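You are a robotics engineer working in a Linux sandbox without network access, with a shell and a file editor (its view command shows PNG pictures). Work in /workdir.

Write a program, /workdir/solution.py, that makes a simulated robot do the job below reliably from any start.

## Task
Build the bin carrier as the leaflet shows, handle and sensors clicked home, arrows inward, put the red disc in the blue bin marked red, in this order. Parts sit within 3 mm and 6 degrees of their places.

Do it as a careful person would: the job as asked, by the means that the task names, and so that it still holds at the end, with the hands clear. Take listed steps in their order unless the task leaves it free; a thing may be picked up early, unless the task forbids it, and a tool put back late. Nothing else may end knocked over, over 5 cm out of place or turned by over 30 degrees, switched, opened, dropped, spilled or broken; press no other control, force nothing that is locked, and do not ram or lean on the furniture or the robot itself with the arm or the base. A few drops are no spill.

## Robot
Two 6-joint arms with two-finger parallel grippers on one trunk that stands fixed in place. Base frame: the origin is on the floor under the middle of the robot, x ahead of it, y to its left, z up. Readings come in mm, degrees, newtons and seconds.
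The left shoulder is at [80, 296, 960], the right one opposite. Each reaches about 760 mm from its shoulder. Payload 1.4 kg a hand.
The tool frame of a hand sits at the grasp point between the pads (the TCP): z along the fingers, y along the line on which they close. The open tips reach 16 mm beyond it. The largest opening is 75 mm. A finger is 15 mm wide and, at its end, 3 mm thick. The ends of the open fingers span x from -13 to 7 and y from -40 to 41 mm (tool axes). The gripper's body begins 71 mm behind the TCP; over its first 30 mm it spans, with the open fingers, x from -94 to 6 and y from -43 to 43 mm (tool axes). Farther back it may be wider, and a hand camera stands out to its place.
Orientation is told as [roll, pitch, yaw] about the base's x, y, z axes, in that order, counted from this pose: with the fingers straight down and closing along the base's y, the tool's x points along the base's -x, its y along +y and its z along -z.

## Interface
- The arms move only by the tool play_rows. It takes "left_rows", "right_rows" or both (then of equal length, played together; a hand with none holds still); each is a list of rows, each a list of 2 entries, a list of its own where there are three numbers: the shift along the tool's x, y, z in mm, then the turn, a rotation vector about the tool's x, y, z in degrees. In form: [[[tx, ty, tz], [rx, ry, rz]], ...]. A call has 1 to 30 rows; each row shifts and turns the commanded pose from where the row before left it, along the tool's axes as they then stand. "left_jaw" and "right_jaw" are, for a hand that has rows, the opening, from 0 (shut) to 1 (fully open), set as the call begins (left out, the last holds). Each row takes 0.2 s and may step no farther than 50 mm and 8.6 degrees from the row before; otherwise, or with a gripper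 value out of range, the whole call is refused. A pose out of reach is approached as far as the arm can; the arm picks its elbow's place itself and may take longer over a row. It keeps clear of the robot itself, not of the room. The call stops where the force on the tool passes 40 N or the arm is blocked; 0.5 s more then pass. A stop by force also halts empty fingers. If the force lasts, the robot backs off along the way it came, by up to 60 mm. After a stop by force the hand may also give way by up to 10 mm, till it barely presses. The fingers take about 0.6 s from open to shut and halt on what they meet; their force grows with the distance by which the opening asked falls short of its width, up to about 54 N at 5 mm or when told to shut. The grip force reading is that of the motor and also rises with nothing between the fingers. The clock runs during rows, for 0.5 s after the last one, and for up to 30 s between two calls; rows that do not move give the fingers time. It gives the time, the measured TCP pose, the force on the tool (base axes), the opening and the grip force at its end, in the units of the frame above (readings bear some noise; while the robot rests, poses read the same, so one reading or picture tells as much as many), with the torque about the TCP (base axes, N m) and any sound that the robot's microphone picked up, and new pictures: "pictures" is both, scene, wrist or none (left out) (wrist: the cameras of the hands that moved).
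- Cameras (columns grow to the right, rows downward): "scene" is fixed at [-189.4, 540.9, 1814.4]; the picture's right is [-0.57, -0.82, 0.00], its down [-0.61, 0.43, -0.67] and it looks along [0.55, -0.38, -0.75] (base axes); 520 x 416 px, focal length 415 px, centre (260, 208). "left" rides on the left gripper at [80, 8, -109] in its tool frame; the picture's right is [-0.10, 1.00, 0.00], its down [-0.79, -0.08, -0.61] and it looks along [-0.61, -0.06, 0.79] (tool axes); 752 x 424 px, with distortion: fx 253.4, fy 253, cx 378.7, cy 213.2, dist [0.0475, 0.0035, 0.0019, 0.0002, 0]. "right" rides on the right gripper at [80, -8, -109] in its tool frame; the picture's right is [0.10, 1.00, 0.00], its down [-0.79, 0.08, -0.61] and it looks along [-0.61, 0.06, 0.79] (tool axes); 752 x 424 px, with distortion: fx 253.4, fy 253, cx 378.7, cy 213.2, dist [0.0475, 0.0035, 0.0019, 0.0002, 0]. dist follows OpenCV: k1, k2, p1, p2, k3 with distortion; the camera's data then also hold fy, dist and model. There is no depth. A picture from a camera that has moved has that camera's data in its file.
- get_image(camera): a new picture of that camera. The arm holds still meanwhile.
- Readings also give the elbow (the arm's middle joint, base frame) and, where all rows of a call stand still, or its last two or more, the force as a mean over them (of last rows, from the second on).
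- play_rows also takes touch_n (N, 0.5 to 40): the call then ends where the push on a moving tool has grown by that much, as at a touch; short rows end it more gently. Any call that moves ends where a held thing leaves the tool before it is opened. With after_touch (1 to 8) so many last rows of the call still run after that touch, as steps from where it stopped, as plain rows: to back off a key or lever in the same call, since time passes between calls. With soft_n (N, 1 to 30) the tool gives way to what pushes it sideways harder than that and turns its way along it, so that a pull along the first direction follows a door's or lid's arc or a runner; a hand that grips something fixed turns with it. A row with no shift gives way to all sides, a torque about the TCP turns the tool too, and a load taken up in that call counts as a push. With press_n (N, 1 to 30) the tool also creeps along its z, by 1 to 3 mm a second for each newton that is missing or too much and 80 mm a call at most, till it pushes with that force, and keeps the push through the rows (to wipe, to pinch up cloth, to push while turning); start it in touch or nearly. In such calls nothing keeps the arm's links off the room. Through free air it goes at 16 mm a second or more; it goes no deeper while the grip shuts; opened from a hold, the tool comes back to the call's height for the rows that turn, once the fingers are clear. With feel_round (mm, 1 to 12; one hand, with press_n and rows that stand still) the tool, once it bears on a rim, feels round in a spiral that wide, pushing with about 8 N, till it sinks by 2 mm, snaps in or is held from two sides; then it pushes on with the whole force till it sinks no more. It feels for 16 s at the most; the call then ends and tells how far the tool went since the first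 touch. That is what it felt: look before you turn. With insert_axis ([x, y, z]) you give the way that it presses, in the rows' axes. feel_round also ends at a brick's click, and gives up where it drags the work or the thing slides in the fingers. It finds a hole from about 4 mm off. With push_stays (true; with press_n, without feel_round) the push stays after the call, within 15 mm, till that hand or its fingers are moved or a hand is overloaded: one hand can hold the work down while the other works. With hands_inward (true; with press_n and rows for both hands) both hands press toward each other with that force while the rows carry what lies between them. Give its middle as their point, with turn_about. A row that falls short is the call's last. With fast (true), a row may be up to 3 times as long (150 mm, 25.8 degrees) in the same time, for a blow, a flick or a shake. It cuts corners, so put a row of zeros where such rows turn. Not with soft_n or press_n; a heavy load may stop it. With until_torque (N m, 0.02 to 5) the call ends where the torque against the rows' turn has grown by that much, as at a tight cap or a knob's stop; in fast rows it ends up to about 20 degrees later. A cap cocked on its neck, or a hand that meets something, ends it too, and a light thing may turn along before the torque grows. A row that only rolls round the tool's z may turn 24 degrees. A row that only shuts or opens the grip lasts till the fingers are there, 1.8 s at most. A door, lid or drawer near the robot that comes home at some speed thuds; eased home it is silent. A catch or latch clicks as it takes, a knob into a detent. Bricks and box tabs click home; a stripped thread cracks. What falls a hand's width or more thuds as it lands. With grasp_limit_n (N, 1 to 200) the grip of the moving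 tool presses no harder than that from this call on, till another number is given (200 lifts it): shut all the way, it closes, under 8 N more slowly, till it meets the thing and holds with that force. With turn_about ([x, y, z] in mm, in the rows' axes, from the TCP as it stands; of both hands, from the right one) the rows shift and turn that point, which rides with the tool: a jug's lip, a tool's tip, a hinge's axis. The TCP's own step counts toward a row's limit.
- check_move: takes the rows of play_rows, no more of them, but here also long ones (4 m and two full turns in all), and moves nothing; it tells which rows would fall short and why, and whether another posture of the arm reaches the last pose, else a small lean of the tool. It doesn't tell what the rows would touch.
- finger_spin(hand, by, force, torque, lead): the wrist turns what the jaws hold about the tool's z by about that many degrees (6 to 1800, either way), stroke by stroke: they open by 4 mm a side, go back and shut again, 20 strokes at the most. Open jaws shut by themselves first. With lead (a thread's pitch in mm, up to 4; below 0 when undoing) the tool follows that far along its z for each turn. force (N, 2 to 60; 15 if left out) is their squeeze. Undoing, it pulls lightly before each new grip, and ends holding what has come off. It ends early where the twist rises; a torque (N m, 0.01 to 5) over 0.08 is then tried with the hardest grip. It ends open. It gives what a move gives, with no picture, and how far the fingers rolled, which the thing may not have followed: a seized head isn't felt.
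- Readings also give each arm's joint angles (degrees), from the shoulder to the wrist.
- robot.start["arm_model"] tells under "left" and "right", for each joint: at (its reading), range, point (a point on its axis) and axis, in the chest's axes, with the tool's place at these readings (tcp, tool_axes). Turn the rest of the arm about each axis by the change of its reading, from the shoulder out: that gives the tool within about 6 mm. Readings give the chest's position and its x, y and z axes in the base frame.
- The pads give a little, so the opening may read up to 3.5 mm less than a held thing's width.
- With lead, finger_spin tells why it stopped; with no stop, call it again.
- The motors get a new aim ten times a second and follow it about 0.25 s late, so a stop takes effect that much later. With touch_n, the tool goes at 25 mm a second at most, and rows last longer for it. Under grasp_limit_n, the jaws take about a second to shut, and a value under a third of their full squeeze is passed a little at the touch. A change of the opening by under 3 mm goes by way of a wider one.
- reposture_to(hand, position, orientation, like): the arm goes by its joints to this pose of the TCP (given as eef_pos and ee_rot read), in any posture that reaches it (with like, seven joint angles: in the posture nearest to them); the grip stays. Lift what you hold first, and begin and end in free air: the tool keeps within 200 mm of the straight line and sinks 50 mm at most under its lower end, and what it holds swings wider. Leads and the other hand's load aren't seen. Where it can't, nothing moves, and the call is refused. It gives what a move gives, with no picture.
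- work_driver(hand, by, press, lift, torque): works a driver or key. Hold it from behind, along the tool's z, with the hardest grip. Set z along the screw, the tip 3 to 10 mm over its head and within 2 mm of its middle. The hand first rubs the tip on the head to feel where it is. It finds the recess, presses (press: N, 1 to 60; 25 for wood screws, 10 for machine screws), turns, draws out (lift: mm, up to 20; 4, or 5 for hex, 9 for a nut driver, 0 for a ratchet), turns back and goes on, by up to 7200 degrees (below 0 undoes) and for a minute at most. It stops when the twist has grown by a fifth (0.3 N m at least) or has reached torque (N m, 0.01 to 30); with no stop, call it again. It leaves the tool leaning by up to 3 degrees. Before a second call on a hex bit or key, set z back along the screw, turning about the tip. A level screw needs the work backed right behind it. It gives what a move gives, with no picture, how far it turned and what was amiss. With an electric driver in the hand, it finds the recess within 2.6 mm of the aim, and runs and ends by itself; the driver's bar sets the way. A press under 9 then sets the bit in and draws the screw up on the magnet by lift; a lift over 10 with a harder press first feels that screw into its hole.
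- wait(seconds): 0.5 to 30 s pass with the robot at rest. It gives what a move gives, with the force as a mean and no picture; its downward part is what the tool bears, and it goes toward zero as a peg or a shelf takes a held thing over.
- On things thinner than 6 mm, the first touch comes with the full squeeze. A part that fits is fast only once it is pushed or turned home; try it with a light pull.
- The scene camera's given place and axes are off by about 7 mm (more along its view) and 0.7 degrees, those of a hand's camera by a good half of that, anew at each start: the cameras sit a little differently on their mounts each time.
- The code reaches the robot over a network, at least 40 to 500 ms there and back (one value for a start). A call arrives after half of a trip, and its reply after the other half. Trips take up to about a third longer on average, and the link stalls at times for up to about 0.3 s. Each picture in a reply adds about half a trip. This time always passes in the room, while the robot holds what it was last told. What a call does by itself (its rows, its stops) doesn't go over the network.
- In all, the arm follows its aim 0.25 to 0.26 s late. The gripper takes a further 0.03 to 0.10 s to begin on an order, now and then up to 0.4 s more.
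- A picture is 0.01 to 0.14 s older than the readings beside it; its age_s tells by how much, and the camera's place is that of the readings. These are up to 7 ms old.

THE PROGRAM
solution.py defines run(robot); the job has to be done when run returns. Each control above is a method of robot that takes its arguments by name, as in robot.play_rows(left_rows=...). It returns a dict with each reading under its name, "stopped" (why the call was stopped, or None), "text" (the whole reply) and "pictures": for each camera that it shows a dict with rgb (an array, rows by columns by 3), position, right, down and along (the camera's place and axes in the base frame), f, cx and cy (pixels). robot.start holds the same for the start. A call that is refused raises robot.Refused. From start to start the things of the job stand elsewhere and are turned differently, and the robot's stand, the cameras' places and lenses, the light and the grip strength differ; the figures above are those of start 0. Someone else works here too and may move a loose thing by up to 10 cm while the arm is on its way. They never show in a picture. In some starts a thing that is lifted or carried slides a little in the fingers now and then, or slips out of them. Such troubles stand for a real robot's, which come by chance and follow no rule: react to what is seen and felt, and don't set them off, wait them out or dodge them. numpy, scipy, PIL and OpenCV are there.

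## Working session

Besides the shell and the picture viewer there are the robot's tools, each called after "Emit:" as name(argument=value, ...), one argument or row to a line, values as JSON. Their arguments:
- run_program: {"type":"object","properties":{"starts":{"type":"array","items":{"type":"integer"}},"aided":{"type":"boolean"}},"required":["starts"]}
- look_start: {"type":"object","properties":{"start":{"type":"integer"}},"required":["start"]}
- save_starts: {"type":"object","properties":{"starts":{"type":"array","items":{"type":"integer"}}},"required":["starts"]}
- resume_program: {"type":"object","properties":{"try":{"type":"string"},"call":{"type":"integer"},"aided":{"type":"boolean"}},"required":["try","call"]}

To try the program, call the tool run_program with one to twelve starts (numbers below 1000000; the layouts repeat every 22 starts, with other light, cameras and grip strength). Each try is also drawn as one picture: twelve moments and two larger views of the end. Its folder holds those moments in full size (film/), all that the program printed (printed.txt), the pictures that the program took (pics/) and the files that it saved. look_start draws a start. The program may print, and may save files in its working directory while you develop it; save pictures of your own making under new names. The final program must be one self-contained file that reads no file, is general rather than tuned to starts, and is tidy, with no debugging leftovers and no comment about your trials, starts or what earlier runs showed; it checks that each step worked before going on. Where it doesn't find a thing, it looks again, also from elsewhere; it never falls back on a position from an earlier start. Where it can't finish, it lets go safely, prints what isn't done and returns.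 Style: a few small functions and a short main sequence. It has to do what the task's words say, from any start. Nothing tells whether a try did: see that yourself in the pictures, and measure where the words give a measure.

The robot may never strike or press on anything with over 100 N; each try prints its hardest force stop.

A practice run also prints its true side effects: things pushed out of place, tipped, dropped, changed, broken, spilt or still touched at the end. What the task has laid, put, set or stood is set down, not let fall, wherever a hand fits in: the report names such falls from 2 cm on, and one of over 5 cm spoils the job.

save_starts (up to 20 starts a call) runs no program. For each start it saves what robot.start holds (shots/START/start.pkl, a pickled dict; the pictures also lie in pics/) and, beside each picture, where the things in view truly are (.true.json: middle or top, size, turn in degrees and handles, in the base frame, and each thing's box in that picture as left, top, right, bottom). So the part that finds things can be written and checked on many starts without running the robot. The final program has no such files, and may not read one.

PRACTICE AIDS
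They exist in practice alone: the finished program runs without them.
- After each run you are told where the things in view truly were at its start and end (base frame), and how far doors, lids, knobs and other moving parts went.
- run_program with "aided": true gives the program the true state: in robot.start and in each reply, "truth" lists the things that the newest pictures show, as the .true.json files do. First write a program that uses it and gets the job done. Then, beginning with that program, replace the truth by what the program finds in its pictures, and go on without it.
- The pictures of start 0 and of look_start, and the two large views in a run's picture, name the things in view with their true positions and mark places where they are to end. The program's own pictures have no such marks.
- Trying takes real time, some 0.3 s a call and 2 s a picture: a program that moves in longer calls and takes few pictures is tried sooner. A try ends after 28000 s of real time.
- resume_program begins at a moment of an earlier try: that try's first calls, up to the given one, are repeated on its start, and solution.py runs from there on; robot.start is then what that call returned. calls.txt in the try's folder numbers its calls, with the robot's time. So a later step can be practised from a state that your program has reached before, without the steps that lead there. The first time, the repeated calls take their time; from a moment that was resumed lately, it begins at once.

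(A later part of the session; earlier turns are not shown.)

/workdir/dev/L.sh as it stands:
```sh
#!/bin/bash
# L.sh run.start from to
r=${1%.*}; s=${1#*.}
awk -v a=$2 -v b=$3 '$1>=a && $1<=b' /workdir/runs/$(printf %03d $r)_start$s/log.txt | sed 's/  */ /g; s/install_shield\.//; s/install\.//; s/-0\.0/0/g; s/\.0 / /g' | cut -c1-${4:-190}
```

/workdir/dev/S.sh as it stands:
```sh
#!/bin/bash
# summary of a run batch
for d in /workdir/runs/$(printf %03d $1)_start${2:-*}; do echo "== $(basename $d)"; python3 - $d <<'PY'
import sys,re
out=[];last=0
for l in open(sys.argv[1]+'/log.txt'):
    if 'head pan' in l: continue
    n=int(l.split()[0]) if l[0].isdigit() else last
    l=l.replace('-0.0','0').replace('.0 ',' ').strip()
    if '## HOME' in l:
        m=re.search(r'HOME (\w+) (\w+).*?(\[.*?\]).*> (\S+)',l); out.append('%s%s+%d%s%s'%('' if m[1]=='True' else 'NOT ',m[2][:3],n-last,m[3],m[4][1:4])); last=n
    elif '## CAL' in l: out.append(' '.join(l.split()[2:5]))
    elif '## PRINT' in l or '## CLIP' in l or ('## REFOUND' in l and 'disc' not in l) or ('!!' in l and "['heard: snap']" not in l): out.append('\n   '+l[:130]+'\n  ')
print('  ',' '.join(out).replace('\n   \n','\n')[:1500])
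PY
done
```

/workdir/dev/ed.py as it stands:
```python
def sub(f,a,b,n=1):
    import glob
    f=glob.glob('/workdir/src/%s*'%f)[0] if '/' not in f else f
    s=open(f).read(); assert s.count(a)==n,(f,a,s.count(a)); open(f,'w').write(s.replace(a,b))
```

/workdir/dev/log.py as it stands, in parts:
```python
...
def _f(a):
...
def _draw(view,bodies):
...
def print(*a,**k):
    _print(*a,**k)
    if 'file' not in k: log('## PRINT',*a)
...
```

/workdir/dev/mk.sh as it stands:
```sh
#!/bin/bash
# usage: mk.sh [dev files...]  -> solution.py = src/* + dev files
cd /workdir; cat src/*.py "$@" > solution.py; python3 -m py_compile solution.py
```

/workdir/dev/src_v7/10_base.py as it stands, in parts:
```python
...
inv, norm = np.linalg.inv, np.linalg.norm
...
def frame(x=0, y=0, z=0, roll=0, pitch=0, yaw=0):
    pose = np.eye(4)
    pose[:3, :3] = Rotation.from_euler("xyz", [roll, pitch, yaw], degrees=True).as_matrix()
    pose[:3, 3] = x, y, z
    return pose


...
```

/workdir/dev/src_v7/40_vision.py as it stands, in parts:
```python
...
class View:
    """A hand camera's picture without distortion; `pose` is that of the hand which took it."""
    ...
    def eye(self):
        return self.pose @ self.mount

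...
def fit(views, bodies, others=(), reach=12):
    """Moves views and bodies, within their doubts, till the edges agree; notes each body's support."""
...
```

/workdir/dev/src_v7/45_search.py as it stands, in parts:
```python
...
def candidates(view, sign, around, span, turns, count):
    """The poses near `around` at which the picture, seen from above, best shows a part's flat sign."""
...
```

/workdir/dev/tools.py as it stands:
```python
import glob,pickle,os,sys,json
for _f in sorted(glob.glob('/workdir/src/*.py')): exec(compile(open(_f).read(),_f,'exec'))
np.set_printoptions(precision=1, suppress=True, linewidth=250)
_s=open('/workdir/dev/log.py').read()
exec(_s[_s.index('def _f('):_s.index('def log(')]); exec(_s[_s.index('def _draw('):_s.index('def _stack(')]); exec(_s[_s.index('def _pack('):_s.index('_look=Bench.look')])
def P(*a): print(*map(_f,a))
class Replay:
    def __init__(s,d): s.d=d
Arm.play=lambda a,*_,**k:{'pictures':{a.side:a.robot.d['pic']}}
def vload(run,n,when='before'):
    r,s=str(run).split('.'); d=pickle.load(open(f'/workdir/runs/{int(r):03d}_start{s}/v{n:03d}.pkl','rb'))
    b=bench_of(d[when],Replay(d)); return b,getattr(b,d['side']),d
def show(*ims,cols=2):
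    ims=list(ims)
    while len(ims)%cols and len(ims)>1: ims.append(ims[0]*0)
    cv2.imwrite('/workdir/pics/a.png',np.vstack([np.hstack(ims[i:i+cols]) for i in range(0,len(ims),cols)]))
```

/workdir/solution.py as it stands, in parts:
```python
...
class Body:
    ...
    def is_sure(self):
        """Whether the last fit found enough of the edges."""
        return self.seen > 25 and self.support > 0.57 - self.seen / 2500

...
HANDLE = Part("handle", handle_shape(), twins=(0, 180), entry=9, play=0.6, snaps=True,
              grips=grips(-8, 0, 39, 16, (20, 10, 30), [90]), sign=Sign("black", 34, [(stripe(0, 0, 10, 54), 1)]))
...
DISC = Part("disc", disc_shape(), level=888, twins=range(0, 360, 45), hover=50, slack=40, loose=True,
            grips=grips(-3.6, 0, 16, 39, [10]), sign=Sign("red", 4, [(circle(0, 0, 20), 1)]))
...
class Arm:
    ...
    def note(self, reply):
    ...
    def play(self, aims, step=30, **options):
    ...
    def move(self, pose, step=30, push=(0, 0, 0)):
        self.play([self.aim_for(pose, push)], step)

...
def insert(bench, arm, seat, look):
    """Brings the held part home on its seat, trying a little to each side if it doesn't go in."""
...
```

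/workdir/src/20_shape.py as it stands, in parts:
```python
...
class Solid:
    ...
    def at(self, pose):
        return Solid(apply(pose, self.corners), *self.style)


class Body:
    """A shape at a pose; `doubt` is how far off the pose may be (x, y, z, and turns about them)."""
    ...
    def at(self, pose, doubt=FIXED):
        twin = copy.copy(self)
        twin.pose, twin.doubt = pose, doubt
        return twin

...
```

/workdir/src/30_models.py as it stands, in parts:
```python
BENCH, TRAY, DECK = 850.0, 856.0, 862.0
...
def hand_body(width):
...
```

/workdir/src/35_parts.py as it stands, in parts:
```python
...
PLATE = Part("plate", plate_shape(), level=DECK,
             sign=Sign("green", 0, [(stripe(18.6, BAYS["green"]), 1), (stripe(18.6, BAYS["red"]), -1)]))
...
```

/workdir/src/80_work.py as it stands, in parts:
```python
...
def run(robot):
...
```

Emit:
run_program(
  starts=[90,91,92,93,94,95,97,98],
  aided=true,
)

```text
start 90: the program ran to its end; ended at 887 s after 505 calls; force stops 0; side effects: none; picture: runs/032_start90/film.png
truly, at the start (base frame, mm): carrier plate middle [538.0, -13.0, 876.0], turned -94.0 degrees; bin guide middle [415.0, -278.0, 866.0], turned -93.0 degrees; bin guide middle [413.0, -329.0, 866.0], turned -93.0 degrees; bin guide middle [410.0, -381.0, 866.0], turned -93.0 degrees; bin guide middle [408.0, -433.0, 866.0], turned -93.0 degrees; splash shield middle [557.0, 440.0, 906.0], turned -84.0 degrees; carrier bin middle [426.0, 564.0, 895.0], turned -84.0 degrees; carrier bin middle [440.0, 427.0, 895.0], turned -84.0 degrees; carrier bin middle [454.0, 291.0, 895.0], turned -84.0 degrees; bin sensor middle [359.0, -488.0, 865.0], turned -93.0 degrees; bin sensor middle [405.0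, -490.0, 865.0], turned -93.0 degrees; bin sensor middle [451.0, -493.0, 865.0], turned -93.0 degrees; pull handle middle [399.0, -610.0, 876.0], turned -3.0 degrees; red disc middle [402.0, -554.0, 890.0], turned 87.0 degrees; blue bin marked red top [434.0, 564.0, 859.0], turned -84.0 degrees; guide parts tray middle [407.0, -442.0, 869.0], turned -93.0 degrees
truly, at the end (base frame, mm): carrier plate middle [397.0, -12.0, 876.0], turned -90.0 degrees; bin guide middle [406.0, 174.0, 872.0], turned -90.0 degrees; bin guide middle [406.0, 50.0, 872.0], turned -90.0 degrees; bin guide middle [407.0, -74.0, 872.0], turned -89.0 degrees; bin guide middle [408.0, -198.0, 872.0], turned -89.0 degrees; splash shield middle [484.0, -13.0, 912.0], turned 90.0 degrees; carrier bin middle [405.0, 111.0, 901.0], turned -90.0 degrees; carrier bin middle [407.0, -12.0, 901.0], turned -89.0 degrees; carrier bin middle [408.0, -135.0, 901.0], turned -89.0 degrees; bin sensor middle [329.0, 111.0, 871.0], turned -89.0 degrees; bin sensor middle [330.0, -13.0, 871.0], turned -89.0 degrees; bin sensor middle [330.0, -137.0, 871.0], turned -89.0 degrees; pull handle middle [306.0, -13.0, 882.0], turned 90.0 degrees; red disc middle [404.0, 114.0, 867.0], turned 163.0 degrees; blue bin marked red top [413.0, 111.0, 865.0], turned -90.0 degrees; guide parts tray middle [407.0, -442.0, 869.0], turned -93.0 degrees
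truly, parts that move: second cupboard door turns from 0 (shut) to 110 (open) degrees: 0 at the start, 0 to 0 on the way, 0 at the end; top machine drawer slides from 0 (shut) to 360 (open) mm: 0 at the start, 0 to 0 on the way, 0 at the end

start 91: the program ran to its end; ended at 782 s after 480 calls; force stops 0; side effects: none; picture: runs/032_start91/film.png
truly, at the start (base frame, mm): carrier plate middle [483.0, -11.0, 876.0], turned -97.0 degrees; bin guide middle [385.0, -274.0, 866.0], turned -89.0 degrees; bin guide middle [386.0, -326.0, 866.0], turned -89.0 degrees; bin guide middle [387.0, -378.0, 866.0], turned -89.0 degrees; bin guide middle [387.0, -430.0, 866.0], turned -89.0 degrees; splash shield middle [557.0, 435.0, 906.0], turned -89.0 degrees; carrier bin middle [438.0, 571.0, 895.0], turned -89.0 degrees; carrier bin middle [439.0, 434.0, 895.0], turned -89.0 degrees; carrier bin middle [440.0, 297.0, 895.0], turned -89.0 degrees; bin sensor middle [342.0, -487.0, 865.0], turned -89.0 degrees; bin sensor middle [388.0, -487.0, 865.0], turned -89.0 degrees; bin sensor middle [434.0, -486.0, 865.0], turned -89.0 degrees; pull handle middle [390.0, -607.0, 876.0], turned 1.0 degrees; red disc middle [389.0, -551.0, 890.0], turned 91.0 degrees; blue bin marked red top [445.0, 571.0, 859.0], turned -89.0 degrees; guide parts tray middle [387.0, -439.0, 869.0], turned -89.0 degrees
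truly, at the end (base frame, mm): carrier plate middle [386.0, -11.0, 876.0], turned -90.0 degrees; bin guide middle [396.0, 175.0, 872.0], turned -89.0 degrees; bin guide middle [396.0, 51.0, 872.0], turned -90.0 degrees; bin guide middle [397.0, -73.0, 872.0], turned -90.0 degrees; bin guide middle [397.0, -197.0, 872.0], turned -90.0 degrees; splash shield middle [474.0, -11.0, 912.0], turned 90.0 degrees; carrier bin middle [396.0, 113.0, 901.0], turned -89.0 degrees; carrier bin middle [397.0, -10.0, 901.0], turned -90.0 degrees; carrier bin middle [398.0, -134.0, 901.0], turned -90.0 degrees; bin sensor middle [320.0, -135.0, 871.0], turned -89.0 degrees; bin sensor middle [319.0, 113.0, 871.0], turned -90.0 degrees; bin sensor middle [319.0, -11.0, 871.0], turned -89.0 degrees; pull handle middle [296.0, -11.0, 882.0], turned 90.0 degrees; red disc middle [397.0, 114.0, 867.0], turned -166.0 degrees; blue bin marked red top [404.0, 113.0, 865.0], turned -89.0 degrees; guide parts tray middle [387.0, -439.0, 869.0], turned -89.0 degrees

start 92: the program ran to its end; ended at 790 s after 509 calls; force stops 0; side effects: none; picture: runs/032_start92/film.png
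truly, at the start (base frame, mm): carrier plate middle [523.0, -13.0, 876.0], turned -86.0 degrees; bin guide middle [389.0, -282.0, 866.0], turned -91.0 degrees; bin guide middle [388.0, -334.0, 866.0], turned -91.0 degrees; bin guide middle [387.0, -386.0, 866.0], turned -91.0 degrees; bin guide middle [386.0, -438.0, 866.0], turned -91.0 degrees; splash shield middle [567.0, 441.0, 906.0], turned -85.0 degrees; carrier bin middle [437.0, 567.0, 895.0], turned -85.0 degrees; carrier bin middle [450.0, 430.0, 895.0], turned -85.0 degrees; carrier bin middle [462.0, 294.0, 895.0], turned -85.0 degrees; bin sensor middle [340.0, -495.0, 865.0], turned -91.0 degrees; bin sensor middle [386.0, -495.0, 865.0], turned -91.0 degrees; bin sensor middle [432.0, -496.0, 865.0], turned -91.0 degrees; pull handle middle [384.0, -615.0, 876.0], turned -1.0 degrees; red disc middle [385.0, -559.0, 890.0], turned 89.0 degrees; blue bin marked red top [445.0, 567.0, 859.0], turned -85.0 degrees; guide parts tray middle [386.0, -447.0, 869.0], turned -91.0 degrees
truly, at the end (base frame, mm): carrier plate middle [393.0, -13.0, 876.0], turned -90.0 degrees; bin guide middle [402.0, 174.0, 872.0], turned -90.0 degrees; bin guide middle [403.0, 49.0, 872.0], turned -90.0 degrees; bin guide middle [403.0, -74.0, 872.0], turned -90.0 degrees; bin guide middle [403.0, -199.0, 872.0], turned -90.0 degrees; splash shield middle [481.0, -13.0, 912.0], turned 90.0 degrees; carrier bin middle [403.0, 111.0, 901.0], turned -89.0 degrees; carrier bin middle [402.0, -12.0, 901.0], turned -89.0 degrees; carrier bin middle [404.0, -137.0, 901.0], turned -90.0 degrees; bin sensor middle [326.0, -13.0, 871.0], turned -89.0 degrees; bin sensor middle [325.0, 111.0, 871.0], turned -88.0 degrees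; bin sensor middle [326.0, -137.0, 871.0], turned -89.0 degrees; pull handle middle [302.0, -13.0, 882.0], turned 90.0 degrees; red disc middle [399.0, 112.0, 867.0], turned 160.0 degrees; blue bin marked red top [411.0, 111.0, 865.0], turned -89.0 degrees; guide parts tray middle [386.0, -447.0, 869.0], turned -91.0 degrees

start 93: the program ran to its end; ended at 850 s after 516 calls; force stops 0; side effects: none; picture: runs/032_start93/film.png
truly, at the start (base frame, mm): carrier plate middle [491.0, -26.0, 876.0], turned -90.0 degrees; bin guide middle [397.0, -301.0, 866.0], turned -89.0 degrees; bin guide middle [398.0, -353.0, 866.0], turned -89.0 degrees; bin guide middle [398.0, -405.0, 866.0], turned -89.0 degrees; bin guide middle [399.0, -457.0, 866.0], turned -89.0 degrees; splash shield middle [547.0, 434.0, 906.0], turned -92.0 degrees; carrier bin middle [434.0, 575.0, 895.0], turned -92.0 degrees; carrier bin middle [430.0, 438.0, 895.0], turned -92.0 degrees; carrier bin middle [425.0, 301.0, 895.0], turned -92.0 degrees; bin sensor middle [354.0, -514.0, 865.0], turned -89.0 degrees; bin sensor middle [400.0, -514.0, 865.0], turned -89.0 degrees; bin sensor middle [446.0, -513.0, 865.0], turned -89.0 degrees; pull handle middle [402.0, -634.0, 876.0], turned 1.0 degrees; red disc middle [401.0, -578.0, 890.0], turned 91.0 degrees; blue bin marked red top [442.0, 575.0, 859.0], turned -92.0 degrees; guide parts tray middle [399.0, -466.0, 869.0], turned -89.0 degrees
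truly, at the end (base frame, mm): carrier plate middle [392.0, -21.0, 876.0], turned -90.0 degrees; bin guide middle [401.0, 165.0, 872.0], turned -90.0 degrees; bin guide middle [402.0, 41.0, 872.0], turned -89.0 degrees; bin guide middle [403.0, -83.0, 872.0], turned -90.0 degrees; bin guide middle [403.0, -207.0, 872.0], turned -90.0 degrees; splash shield middle [480.0, -21.0, 912.0], turned 90.0 degrees; carrier bin middle [401.0, 103.0, 901.0], turned -90.0 degrees; carrier bin middle [402.0, -20.0, 901.0], turned -90.0 degrees; carrier bin middle [404.0, -145.0, 901.0], turned -90.0 degrees; bin sensor middle [325.0, -21.0, 871.0], turned -89.0 degrees; bin sensor middle [325.0, 103.0, 871.0], turned -89.0 degrees; bin sensor middle [326.0, -145.0, 871.0], turned -89.0 degrees; pull handle middle [301.0, -21.0, 882.0], turned 91.0 degrees; red disc middle [403.0, 102.0, 867.0], turned -146.0 degrees; blue bin marked red top [409.0, 103.0, 865.0], turned -90.0 degrees; guide parts tray middle [399.0, -466.0, 869.0], turned -89.0 degrees

start 94: the program ran to its end; ended at 837 s after 478 calls; force stops 0; side effects: none; picture: runs/032_start94/film.png
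truly, at the start (base frame, mm): carrier plate middle [457.0, -19.0, 876.0], turned -86.0 degrees; bin guide middle [392.0, -278.0, 866.0], turned -90.0 degrees; bin guide middle [391.0, -330.0, 866.0], turned -90.0 degrees; bin guide middle [391.0, -382.0, 866.0], turned -90.0 degrees; bin guide middle [391.0, -434.0, 866.0], turned -90.0 degrees; splash shield middle [585.0, 416.0, 906.0], turned -89.0 degrees; carrier bin middle [464.0, 550.0, 895.0], turned -89.0 degrees; carrier bin middle [467.0, 413.0, 895.0], turned -89.0 degrees; carrier bin middle [470.0, 276.0, 895.0], turned -89.0 degrees; bin sensor middle [345.0, -491.0, 865.0], turned -90.0 degrees; bin sensor middle [391.0, -491.0, 865.0], turned -90.0 degrees; bin sensor middle [437.0, -491.0, 865.0], turned -90.0 degrees; pull handle middle [391.0, -611.0, 876.0], turned 0.0 degrees; red disc middle [391.0, -555.0, 890.0], turned 90.0 degrees; blue bin marked red top [471.0, 550.0, 859.0], turned -89.0 degrees; guide parts tray middle [391.0, -443.0, 869.0], turned -90.0 degrees
truly, at the end (base frame, mm): carrier plate middle [404.0, -15.0, 876.0], turned -89.0 degrees; bin guide middle [412.0, 171.0, 872.0], turned -89.0 degrees; bin guide middle [413.0, 47.0, 872.0], turned -89.0 degrees; bin guide middle [414.0, -77.0, 872.0], turned -89.0 degrees; bin guide middle [416.0, -201.0, 872.0], turned -89.0 degrees; splash shield middle [492.0, -15.0, 912.0], turned 91.0 degrees; carrier bin middle [413.0, 109.0, 901.0], turned -89.0 degrees; carrier bin middle [415.0, -15.0, 901.0], turned -89.0 degrees; carrier bin middle [416.0, -139.0, 901.0], turned -89.0 degrees; bin sensor middle [338.0, -140.0, 871.0], turned -90.0 degrees; bin sensor middle [336.0, 108.0, 871.0], turned -88.0 degrees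; bin sensor middle [337.0, -16.0, 871.0], turned -90.0 degrees; pull handle middle [313.0, -16.0, 882.0], turned 91.0 degrees; red disc middle [414.0, 111.0, 867.0], turned 178.0 degrees; blue bin marked red top [421.0, 109.0, 865.0], turned -89.0 degrees; guide parts tray middle [391.0, -443.0, 869.0], turned -90.0 degrees

start 95: the program ran to its end; ended at 813 s after 515 calls; force stops 0; side effects: none; picture: runs/032_start95/film.png
truly, at the start (base frame, mm): carrier plate middle [535.0, -16.0, 876.0], turned -92.0 degrees; bin guide middle [413.0, -283.0, 866.0], turned -96.0 degrees; bin guide middle [408.0, -335.0, 866.0], turned -96.0 degrees; bin guide middle [403.0, -386.0, 866.0], turned -96.0 degrees; bin guide middle [398.0, -438.0, 866.0], turned -96.0 degrees; splash shield middle [562.0, 436.0, 906.0], turned -90.0 degrees; carrier bin middle [444.0, 574.0, 895.0], turned -90.0 degrees; carrier bin middle [444.0, 437.0, 895.0], turned -90.0 degrees; carrier bin middle [443.0, 300.0, 895.0], turned -90.0 degrees; bin sensor middle [347.0, -490.0, 865.0], turned -96.0 degrees; bin sensor middle [393.0, -495.0, 865.0], turned -96.0 degrees; bin sensor middle [438.0, -499.0, 865.0], turned -96.0 degrees; pull handle middle [381.0, -614.0, 876.0], turned -6.0 degrees; red disc middle [386.0, -559.0, 890.0], turned 84.0 degrees; blue bin marked red top [452.0, 574.0, 859.0], turned -90.0 degrees; guide parts tray middle [397.0, -447.0, 869.0], turned -96.0 degrees
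truly, at the end (base frame, mm): carrier plate middle [405.0, -14.0, 876.0], turned -92.0 degrees; bin guide middle [421.0, 172.0, 872.0], turned -92.0 degrees; bin guide middle [417.0, 47.0, 872.0], turned -92.0 degrees; bin guide middle [413.0, -77.0, 872.0], turned -92.0 degrees; bin guide middle [409.0, -201.0, 872.0], turned -92.0 degrees; splash shield middle [493.0, -18.0, 912.0], turned 88.0 degrees; carrier bin middle [419.0, 109.0, 901.0], turned -92.0 degrees; carrier bin middle [414.0, -14.0, 901.0], turned -92.0 degrees; carrier bin middle [411.0, -138.0, 901.0], turned -92.0 degrees; bin sensor middle [342.0, 112.0, 871.0], turned -92.0 degrees; bin sensor middle [338.0, -12.0, 871.0], turned -92.0 degrees; bin sensor middle [334.0, -136.0, 871.0], turned -92.0 degrees; pull handle middle [314.0, -11.0, 882.0], turned 88.0 degrees; red disc middle [418.0, 111.0, 867.0], turned 174.0 degrees; blue bin marked red top [427.0, 109.0, 865.0], turned -92.0 degrees; guide parts tray middle [397.0, -447.0, 869.0], turned -96.0 degrees
Trying again: the sensor is not where it was

start 97: the program ran to its end; ended at 776 s after 488 calls; force stops 1, the hardest at 40 N; side effects: none; picture: runs/032_start97/film.png
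truly, at the start (base frame, mm): carrier plate middle [524.0, -6.0, 876.0], turned -92.0 degrees; bin guide middle [416.0, -290.0, 866.0], turned -91.0 degrees; bin guide middle [416.0, -342.0, 866.0], turned -91.0 degrees; bin guide middle [415.0, -394.0, 866.0], turned -91.0 degrees; bin guide middle [414.0, -446.0, 866.0], turned -91.0 degrees; splash shield middle [563.0, 417.0, 906.0], turned -90.0 degrees; carrier bin middle [447.0, 555.0, 895.0], turned -90.0 degrees; carrier bin middle [446.0, 418.0, 895.0], turned -90.0 degrees; carrier bin middle [445.0, 281.0, 895.0], turned -90.0 degrees; bin sensor middle [367.0, -502.0, 865.0], turned -91.0 degrees; bin sensor middle [413.0, -503.0, 865.0], turned -91.0 degrees; bin sensor middle [459.0, -504.0, 865.0], turned -91.0 degrees; pull handle middle [411.0, -623.0, 876.0], turned -1.0 degrees; red disc middle [412.0, -567.0, 890.0], turned 89.0 degrees; blue bin marked red top [454.0, 555.0, 859.0], turned -90.0 degrees; guide parts tray middle [414.0, -455.0, 869.0], turned -91.0 degrees
truly, at the end (base frame, mm): carrier plate middle [405.0, -6.0, 876.0], turned -90.0 degrees; bin guide middle [414.0, 180.0, 872.0], turned -90.0 degrees; bin guide middle [414.0, 56.0, 872.0], turned -90.0 degrees; bin guide middle [415.0, -68.0, 872.0], turned -90.0 degrees; bin guide middle [415.0, -192.0, 872.0], turned -90.0 degrees; splash shield middle [493.0, -6.0, 912.0], turned 90.0 degrees; carrier bin middle [415.0, 117.0, 901.0], turned -90.0 degrees; carrier bin middle [414.0, -5.0, 901.0], turned -90.0 degrees; carrier bin middle [415.0, -129.0, 901.0], turned -90.0 degrees; bin sensor middle [337.0, 118.0, 871.0], turned -89.0 degrees; bin sensor middle [337.0, -6.0, 871.0], turned -90.0 degrees; bin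 sensor middle [338.0, -130.0, 871.0], turned -90.0 degrees; pull handle middle [313.0, -6.0, 882.0], turned 90.0 degrees; red disc middle [413.0, 117.0, 867.0], turned -162.0 degrees; blue bin marked red top [422.0, 117.0, 865.0], turned -90.0 degrees; guide parts tray middle [414.0, -455.0, 869.0], turned -91.0 degrees
Trying again: the guide is not where it was

start 98: the simulator could not run this start; take another
```

```bash
cd /workdir; dev/S.sh 32 2>/dev/null | grep -v 'CLIP lift_shield' | sed -E 's/\[[-0-9. ]+\]\.[0-9]+//g' | cut -c1-220 | head -50; cp -r src dev/src_v8
```

```text
== 032_start90
   CAL 4 42 CAL 6.1 54 gui+127 gui+25 gui+23 gui+23 
   shi+62 sen+27 sen+23 sen+25 han+27 gre+34 whi+33 red+44 dis+24 gre+3 whi+2 red+2
== 032_start91
   CAL 5.1 54 gui+104 gui+23 gui+23 gui+21 
   shi+63 sen+27 sen+21 sen+27 han+33 gre+32 whi+35 red+38 dis+25 gre+3 whi+2 red+2
== 032_start92
   CAL 2.7 48 gui+119 gui+24 gui+22 gui+22 
   shi+64 sen+31 sen+40 sen+21 han+27 gre+35 whi+38 red+31 dis+27 gre+3 whi+2 red+2
== 032_start93
   CAL 5.4 54 gui+103 gui+26 gui+22 gui+25 
   239 ## REFOUND shield <484.7 -20.8 862.1 0.1 0 -179.7> 0.77/41
   shi+63 sen+28 sen+24 sen+25 han+27 gre+37 whi+36 NOT red+34 red+31 dis+27 gre+3 whi+2 red+2
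== 032_start94
   CAL 5.7 54 gui+104 gui+24 gui+25 gui+26 
   shi+64 sen+25 sen+27 sen+24 han+29 gre+35 whi+33 red+27 dis+27 gre+3 whi+2 red+2
== 032_start95
   CAL 5.5 42 CAL 6.8 48 gui+132 gui+23 gui+22 gui+23 shi+63 sen+27 sen+24 
   317 ## PRINT Trying again: the sensor is not where it was
   322 ## REFOUND sensor <400.9 -421.4 852.7 0 0 4.8> 0.99/104
   sen+31 han+27 gre+36 whi+37 red+35 dis+27 gre+3 whi+2 red+2
== 032_start97
   CAL 3.7 48 gui+112 gui+25 
   140 ## PRINT Trying again: the guide is not where it was
   145 ## REFOUND guide <416.4 -364.7 856.6 6 0.3 -1.4> 0.88/166
   gui+31 gui+25 shi+62 sen+25 
   298 !! stopped in row 4 (right hand): the force on the tool passed its limit at 40 N (the readings are from after the stop); the c
   sen+23 sen+32 han+29 gre+31 whi+28 red+29 dis+28 gre+3 whi+2 red+2
```

```bash
cd /workdir && grep -h '## CAL' runs/0[23]*/log.txt | awk '{print $5}' | sort | uniq -c; ls runs/032_start90/pics | head -20 | tr '\n' ' '; cat runs/032_start90/pics/001_right.json | head -c 900; dev/L.sh 32.90 0 36 150 | grep -v jaw | head -30
```

```text
      3 42
     13 48
     36 54
000_left.json 000_left.png 000_right.json 000_right.png 000_scene.json 000_scene.png 009_right.json 009_right.png 011_right.json 011_right.png 014_right.json 014_right.png 019_left.json 019_left.png 022_left.json 022_left.png 024_left.json 024_left.png 030_right.json 030_right.png 1 take_stock.move r <236.2 -588.6 997.7 0.4 -7.4 -0.3> w 75 F [0 1.5 -1.2]
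3 take_stock.move l <280.8 300.1 999.5 -0.2 -7.6 0.1> w 75 F [-0.6 0.4 -2.2]
5 calibrate.park.travel l <268.7 330.9 1000.7 0.2 -9.7 -0.2> w 0 F [2.2 -0.4 2.7]
6 calibrate.sight_plate.move r <418.6 -149 976.1 0.2 -10 0.2> w 0 F [-2.1 -1.6 -1.0]
8 calibrate.sight_plate.move r <399.1 -39.4 960.8 0.3 -11.8 0.1> w 0 F [-3.9 -3.9 -2.0]
10 calibrate.sight_plate.move r <398.8 -108.5 948.2 -0.2 -7.5 34.8> w 0 F [4.5 2.6 1.5]
12 calibrate.sight_plate.move r <269.3 -196.9 999 0.1 -9.8 0.7> w 0 F [4.7 0.6 2.6]
13 calibrate.park.travel r <271.5 -329.2 1001 -0.5 -9.9 0.2> w 0 F [0.6 1.7 0.8]
14 calibrate.sight_plate.move l <418.8 149.7 977.3 -0.2 -9.9 -0.3> w 0 F [-5.7 2.8 -3.4]
16 calibrate.sight_plate.move l <398.8 40 962.1 -0.4 -12 -0.3> w 0 F [-6.2 4.9 -2.8]
18 calibrate.sight_plate.move l <399.4 109.7 948.3 -0.1 -7.6 -34.9> w 0 F [3.6 -3.1 1.9]
20 calibrate.sight_plate.move l <270.6 199 1001.6 -0.3 -10.1 -0.5> w 0 F [1.9 -1.4 1.1]
20 ## CAL 4 42 [539.6 -15.3 -3.9 -0.2 0 0 0.1 -0.3 2.2 1 -2.5 -0.3 -0.2 0.1 0 -0.9 -1.2 2 -1 2.5 0.3]
21 calibrate.park.travel l <270.2 331.3 1000.9 0.3 -9.9 0.0> w 0 F [2.3 0.2 0.9]
22 calibrate.sight_plate.move r <416.7 -149.1 975.3 0 -9.8 0.3> w 0 F [-6.9 -2.6 -3.6]
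24 calibrate.sight_plate.move r <399.6 -39.2 960.8 0.4 -11.7 0.3> w 0 F [-6.6 -4.3 -3.3]
26 calibrate.sight_plate.move r <399.1 -108.7 947.7 -0.1 -7.7 34.8> w 0 F [3.8 2.8 0.8]
28 calibrate.sight_plate.move r <272.4 -198.2 999.5 0.3 -9.8 0.5> w 0 F [2.4 1.6 1.1]
29 calibrate.park.travel r <270.8 -329.5 1001 -0.3 -9.9 0.2> w 0 F [1.6 -0.3 0.7]
30 calibrate.sight_plate.move l <420.1 149.6 975.3 -0.3 -9.8 -0.1> w 0 F [-6.2 3.7 -2.2]
32 calibrate.sight_plate.move l <397.2 39.6 960.5 -0.1 -12.1 -0.3> w 0 F [-3.7 2.7 -2.0]
34 calibrate.sight_plate.move l <400.2 109.2 948.2 0.1 -7.6 -35.0> w 0 F [-4.4 2 -1.4]
36 calibrate.sight_plate.move l <273.2 197.9 1000.2 -0.3 -10 -0.6> w 0 F [2.4 -1.6 1.8]
36 ## CAL 6.1 54 [540.2 -14.4 -3.8 -0.2 0.1 0 -0.1 -0.3 2.1 1 -2.8 0.9 -0.2 0.1 0 -0.9 -1.3 2.1 -1 2.8 0.5]cat: runs/032_start90/pics/001_right.json: No such file or directory
```

```bash
cd /workdir && cat > /tmp/t.py <<'EOF'
exec(open('/workdir/dev/tools.py').read())
from multiprocessing import Pool
def one(run):
    out=[]
    d='/workdir/runs/%03d_start%s/'%(int(run.split('.')[0]),run.split('.')[1])
    n=int(sorted(glob.glob(d+'v*.pkl'))[0][-7:-4]); b,_,_=vload(run,n)
    fs=[f for f in sorted(glob.glob(d+'pics/*.json'),key=lambda f:int(os.path.basename(f).split('_')[0])) if '/000_' not in f and 'true' not in f][:6]
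    for f in fs:
        pic=json.load(open(f)); pic['rgb']=cv2.imread(f[:-4]+'png')[:,:,::-1]
        arm=b.left if 'left' in f else b.right
        told=np.eye(4); told[:3]=np.transpose([pic[k] for k in ("right","down","along","position")]); told[:3,:3]=Rotation.from_matrix(told[:3,:3]).as_matrix()
        view=View(pic,told@inv(arm.mount),arm.mount,hand_body(0).solids[1:])
        trials=[PLATE.at(pose,(10,10,10,4,4,4)) for pose in candidates(view,PLATE.sign,frame(495,-10,DECK),140,range(-20,21,2),4)]
        first=trials[0].pose
        for trial,reach in itertools.product(trials,(24,12)): fit([view],[trial],reach=reach)
        p=max(trials,key=Body.score)
        out.append('%.2f/%d'%(p.support,p.seen))
        if p.support<.6: out.append(_f(first)+_f(p.pose)+_f(b.plate.pose)); cv2.imwrite('/tmp/cal_%s_%s.png'%(run,os.path.basename(f)[:3]),_draw(view,[p]))
    return run,' '.join(out)
runs=['%d.%s'%(int(f.split('/')[-1][:3]),f.split('start')[-1]) for f in sorted(glob.glob('/workdir/runs/03[12]_*')) if glob.glob(f+'/v*.pkl')]
for r in Pool(2).map(one,runs): print(*r)
EOF
cp /tmp/t.py dev/cals.py; OMP_NUM_THREADS=1 python3 /tmp/t.py | cut -c1-400
```

```text
multiprocessing.pool.RemoteTraceback: 
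"""
Traceback (most recent call last):
  File "/tmp/t.py", line 14, in one
    first=trials[0].pose
          ~~~~~~^^^
IndexError: list index out of range
"""

The above exception was the direct cause of the following exception:

Traceback (most recent call last):
  File "/tmp/t.py", line 21, in <module>
    for r in Pool(2).map(one,runs): print(*r)
             ~~~~~~~~~~~^^^^^^^^^^
IndexError: list index out of range
```

```bash
cd /workdir && sed -i "s/        first=trials\[0\].pose/        if not trials: out.append('NONE'); cv2.imwrite('\/tmp\/cal_%s_%s.png'%(run,os.path.basename(f)[:3]),_draw(view,[])); continue\n        first=trials[0].pose/" /tmp/t.py; cp /tmp/t.py dev/cals.py; rm -f /tmp/cal_*; OMP_NUM_THREADS=1 python3 /tmp/t.py | cut -c1-400; python3 - <<'EOF'
import glob,cv2,numpy as np
fs=sorted(glob.glob('/tmp/cal_*'));print(fs)
ims=[cv2.resize(cv2.imread(f),None,fx=.66,fy=.66) for f in fs[:9]]
while len(ims)%3: ims.append(ims[0]*0)
cv2.imwrite('/workdir/pics/a.png',np.vstack([np.hstack(ims[i:i+3]) for i in range(0,len(ims),3)]))
EOF
```

```text
31.73 0.74/611 0.85/665 0.79/429 0.85/649 0.85/654 NONE
31.74 0.86/620 0.87/730 0.87/597 0.89/690 0.86/727 0.88/592
31.77 0.76/631 0.87/692 0.84/474 0.85/622 0.81/641 0.83/474
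31.81 0.82/644 0.74/656 0.79/576 0.87/672 0.77/674 0.85/618
31.84 0.80/699 0.88/708 0.81/479 0.86/603 0.78/624 0.93/599
31.85 0.87/688 0.74/662 0.83/556 0.86/612 0.74/639 0.84/585
31.88 0.83/688 0.84/703 0.81/547 0.82/642 0.80/655 0.89/539
31.89 0.83/610 0.88/672 0.87/485 0.89/683 0.82/641 0.22/139 <606.3 150.8 862.0 0.0 0.0 10.0><529.0 126.8 852.2 0.4 0.3 3.8><521.8 -18.8 862.0 0.0 0.0 3.1>
32.90 0.79/622 0.88/657 0.85/453 0.82/602 0.84/638 0.14/77 <468.4 -41.3 862.0 0.0 0.0 18.0><473.0 -23.2 875.0 -8.5 -9.9 23.4><540.2 -14.4 862.0 0.0 0.0 -3.8>
32.91 0.82/693 0.79/676 0.85/539 0.83/662 0.78/679 0.89/579
32.92 0.85/680 0.90/725 0.84/519 0.91/709 0.87/684 0.14/72 <451.0 147.3 862.0 0.0 0.0 -18.0><577.2 148.7 864.0 -1.2 4.4 13.9><529.5 -16.9 862.0 0.0 0.0 4.2>
32.93 0.85/717 0.85/716 0.84/547 0.87/713 0.80/673 0.90/592
32.94 0.83/606 0.83/707 0.78/563 0.81/624 0.81/680 0.89/656
32.95 0.14/116 <517.6 -57.9 862.0 0.0 0.0 6.0><526.4 -16.4 861.8 1.3 -1.6 1.7><529.3 -23.0 862.0 0.0 0.0 -2.3> 0.89/668 0.84/430 0.89/678 0.85/657 NONE
32.97 0.84/647 0.86/662 0.84/470 0.87/652 0.85/668 0.92/501
['/tmp/cal_31.73_024.png', '/tmp/cal_31.89_024.png', '/tmp/cal_32.90_024.png', '/tmp/cal_32.92_024.png', '/tmp/cal_32.95_009.png', '/tmp/cal_32.95_024.png']
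```

View /workdir/pics/a.png

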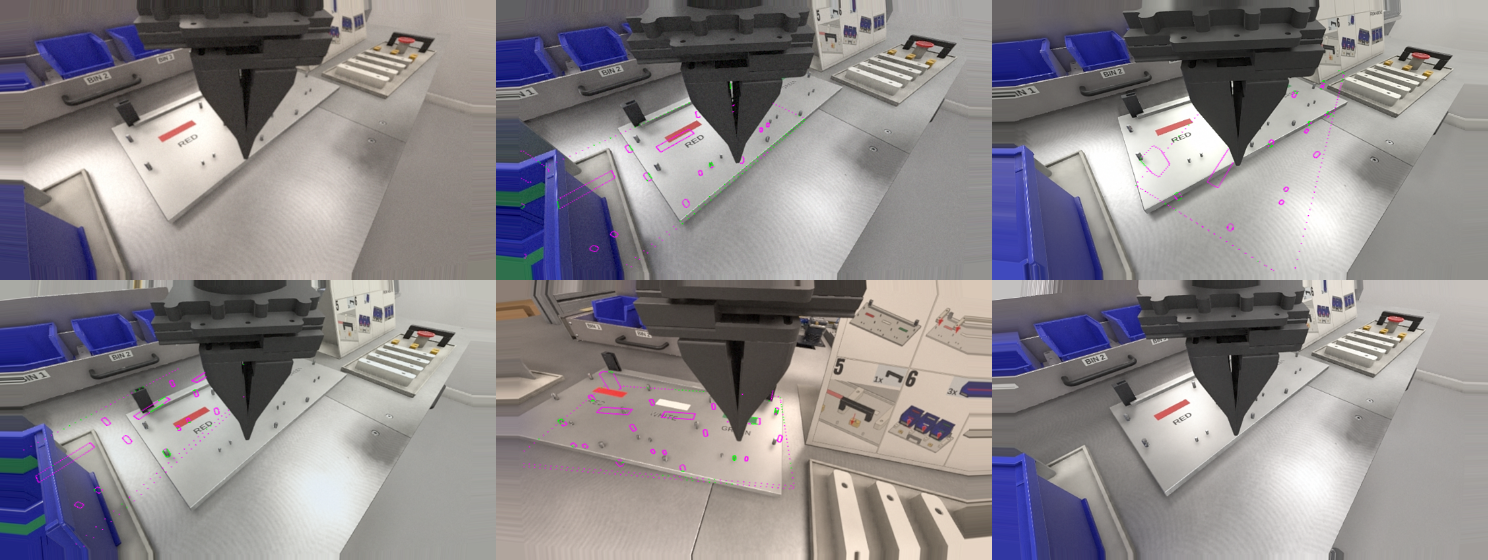

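```bash
cd /workdir && python3 - <<'EOF'
import sys; sys.path.insert(0,'dev')
from ed import sub
sub('72','''    for x, y, z, lean, yaw in [(420, 150''','''    found = []
    for x, y, z, lean, yaw in [(420, 150''')
sub('72','''        trials = [PLATE.at(pose, (10, 10, 10, 4, 4, 4))
                  for pose in candidates(view, PLATE.sign, frame(495, -10, DECK), 140, range(-20, 21, 2), 4)]
''','''        poses = found + candidates(view, PLATE.sign, frame(*BENCH_MIDDLE, DECK), 140, range(-20, 21, 2), 4)
        trials = [PLATE.at(pose, (10, 10, 10, 4, 4, 4)) for pose in poses]
''')
sub('72','''        if plate.is_sure():
            yield''','''        if plate.is_sure():
            found = [plate.pose]
            yield''')
sub('72','''VIEWPOINTS = [(0, 0, 0)''','''BENCH_LEFT, BENCH_MIDDLE, BENCH_RIGHT = (420, 430), (495, -10), (410, -470)
VIEWPOINTS = [(0, 0, 0)''')
sub('72','[DISC, HANDLE], (410, -470))','[DISC, HANDLE], BENCH_RIGHT)')
sub('72','"white")], (420, 430))','"white")], BENCH_LEFT)')
sub('80','''            arm.move(arm.taken, 8)
''','''            with contextlib.suppress(Trouble):
                arm.move(arm.taken, 8)
''')
sub('60','''    def note(self, reply):
''','''    def note(self, reply):
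        """Takes in a reply's readings; a call that ended early leaves the aim where the hand is."""
''')
sub('60','''    def play(self, aims, step=30, **options):
''','''    def play(self, aims, step=30, **options):
        """Moves through some aims. A stop means trouble, unless it comes with a part's click."""
''')
EOF
dev/mk.sh; awk 'length>120' solution.py; wc -l solution.py; grep -n 'print(\|open(\|truth\|pickle' solution.py; sed -n '/^class Arm/,/^def play_together/p' solution.py | sed -n '8,24p;95,118p'; cp -r src dev/src_v9
```

```text
1342 solution.py
1264:            print("Trying again:", trouble)
1316:            print("Trying again:", trouble)
1338:        print(f"Stopped: {trouble}. Not done:", ", ".join(kind.name for kind, _ in steps) or "the bins' last check")
        self.note(robot.start)
        self.aim = self.read
        self.mount = self.find_mount(robot.start["pictures"][side])

    def note(self, reply):
        """Takes in a reply's readings; a call that ended early leaves the aim where the hand is."""
        self.read = frame(*reply[self.side + "_eef_pos"], *reply[self.side + "_ee_rot"]) @ tool(0, 0, 0)
        self.width = reply[self.side + "_gripper_width"]
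        self.heard += "".join(text for text in reply["text"].splitlines() if text.startswith("heard"))
        if reply.get("stopped") or self.side + " hand out of reach" in reply["text"]:
            self.aim = self.read
        if self.held:
            self.held.pose = self.pose @ inv(self.grip)

    def hold(self, part, grip):
        self.held, self.grip, part.pose = part, grip, self.pose @ inv(grip)


    def play(self, aims, step=30, **options):
        """Moves through some aims. A stop means trouble, unless it comes with a part's click."""
        rows = self.rows_through(aims, step)
        for first in range(0, len(rows), 30):
            reply = self.robot.play_rows(**{self.side + "_rows": rows[first:first + 30]}, **options)
            self.note(reply)
            if reply["stopped"] and "heard: snap" not in reply["text"]:
                raise Trouble(reply["stopped"])
            if self.aim is self.read:
                break
        return reply

    def move(self, pose, step=30, push=(0, 0, 0)):
        self.play([self.aim_for(pose, push)], step)

    def settle(self, pose, within=1.3, tries=5):
        """Moves to a pose, and makes up for the joints' friction."""
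        aim, points = pose, apply(inv(self.grip), self.held.base) if self.held else [(0, 0, 10)]
        for count in range(tries):
            aim = nudged(aim, *np.multiply(gap(self.pose, pose), 0.7 if count else 0))
            self.move(aim, 15)
            misses = (apply(self.pose, points) - apply(pose, points)) * (1, 1, 0.5)
            if norm(misses, axis=1).max() < within * (1 + count / 6):
```

```bash
cd /workdir && grep -H '## LAG' runs/03[12]*/log.txt | awk '{print $NF,$0}' | sort -n | tail -4 | cut -c1-120; grep -l 'out of reach' runs/03[12]*/log.txt; python3 - <<'EOF'
import ast,collections
src=open('solution.py').read(); t=ast.parse(src)
names=collections.Counter()
for n in ast.walk(t):
    if isinstance(n,ast.Name) and isinstance(n.ctx,ast.Load): names[n.id]+=1
    if isinstance(n,ast.Attribute): names[n.attr]+=1
for n in ast.walk(t):
    if isinstance(n,(ast.FunctionDef,ast.ClassDef)) and not names[n.name] and not n.name.startswith('__'): print('unused',n.name)
    if isinstance(n,ast.Name) and isinstance(n.ctx,ast.Store) and not names[n.id] and n.id!='_': print('unused var',n.id,n.lineno)
print(sorted([(n.end_lineno-n.lineno+1,n.name) for n in ast.walk(t) if isinstance(n,ast.FunctionDef)])[-5:])
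EOF
```

```text
9.0 runs/031_start73/log.txt:565 ## LAG r  9.0
9.4 runs/032_start94/log.txt:476 ## LAG r  9.4
11.9 runs/031_start73/log.txt:316 ## LAG r  11.9
16.2 runs/032_start94/log.txt:466 ## LAG r  16.2
unused tilt_of
unused run
[(20, 'calibrate'), (24, 'visible_edges'), (25, 'draw_plate'), (27, 'candidates'), (31, 'fit')]
```

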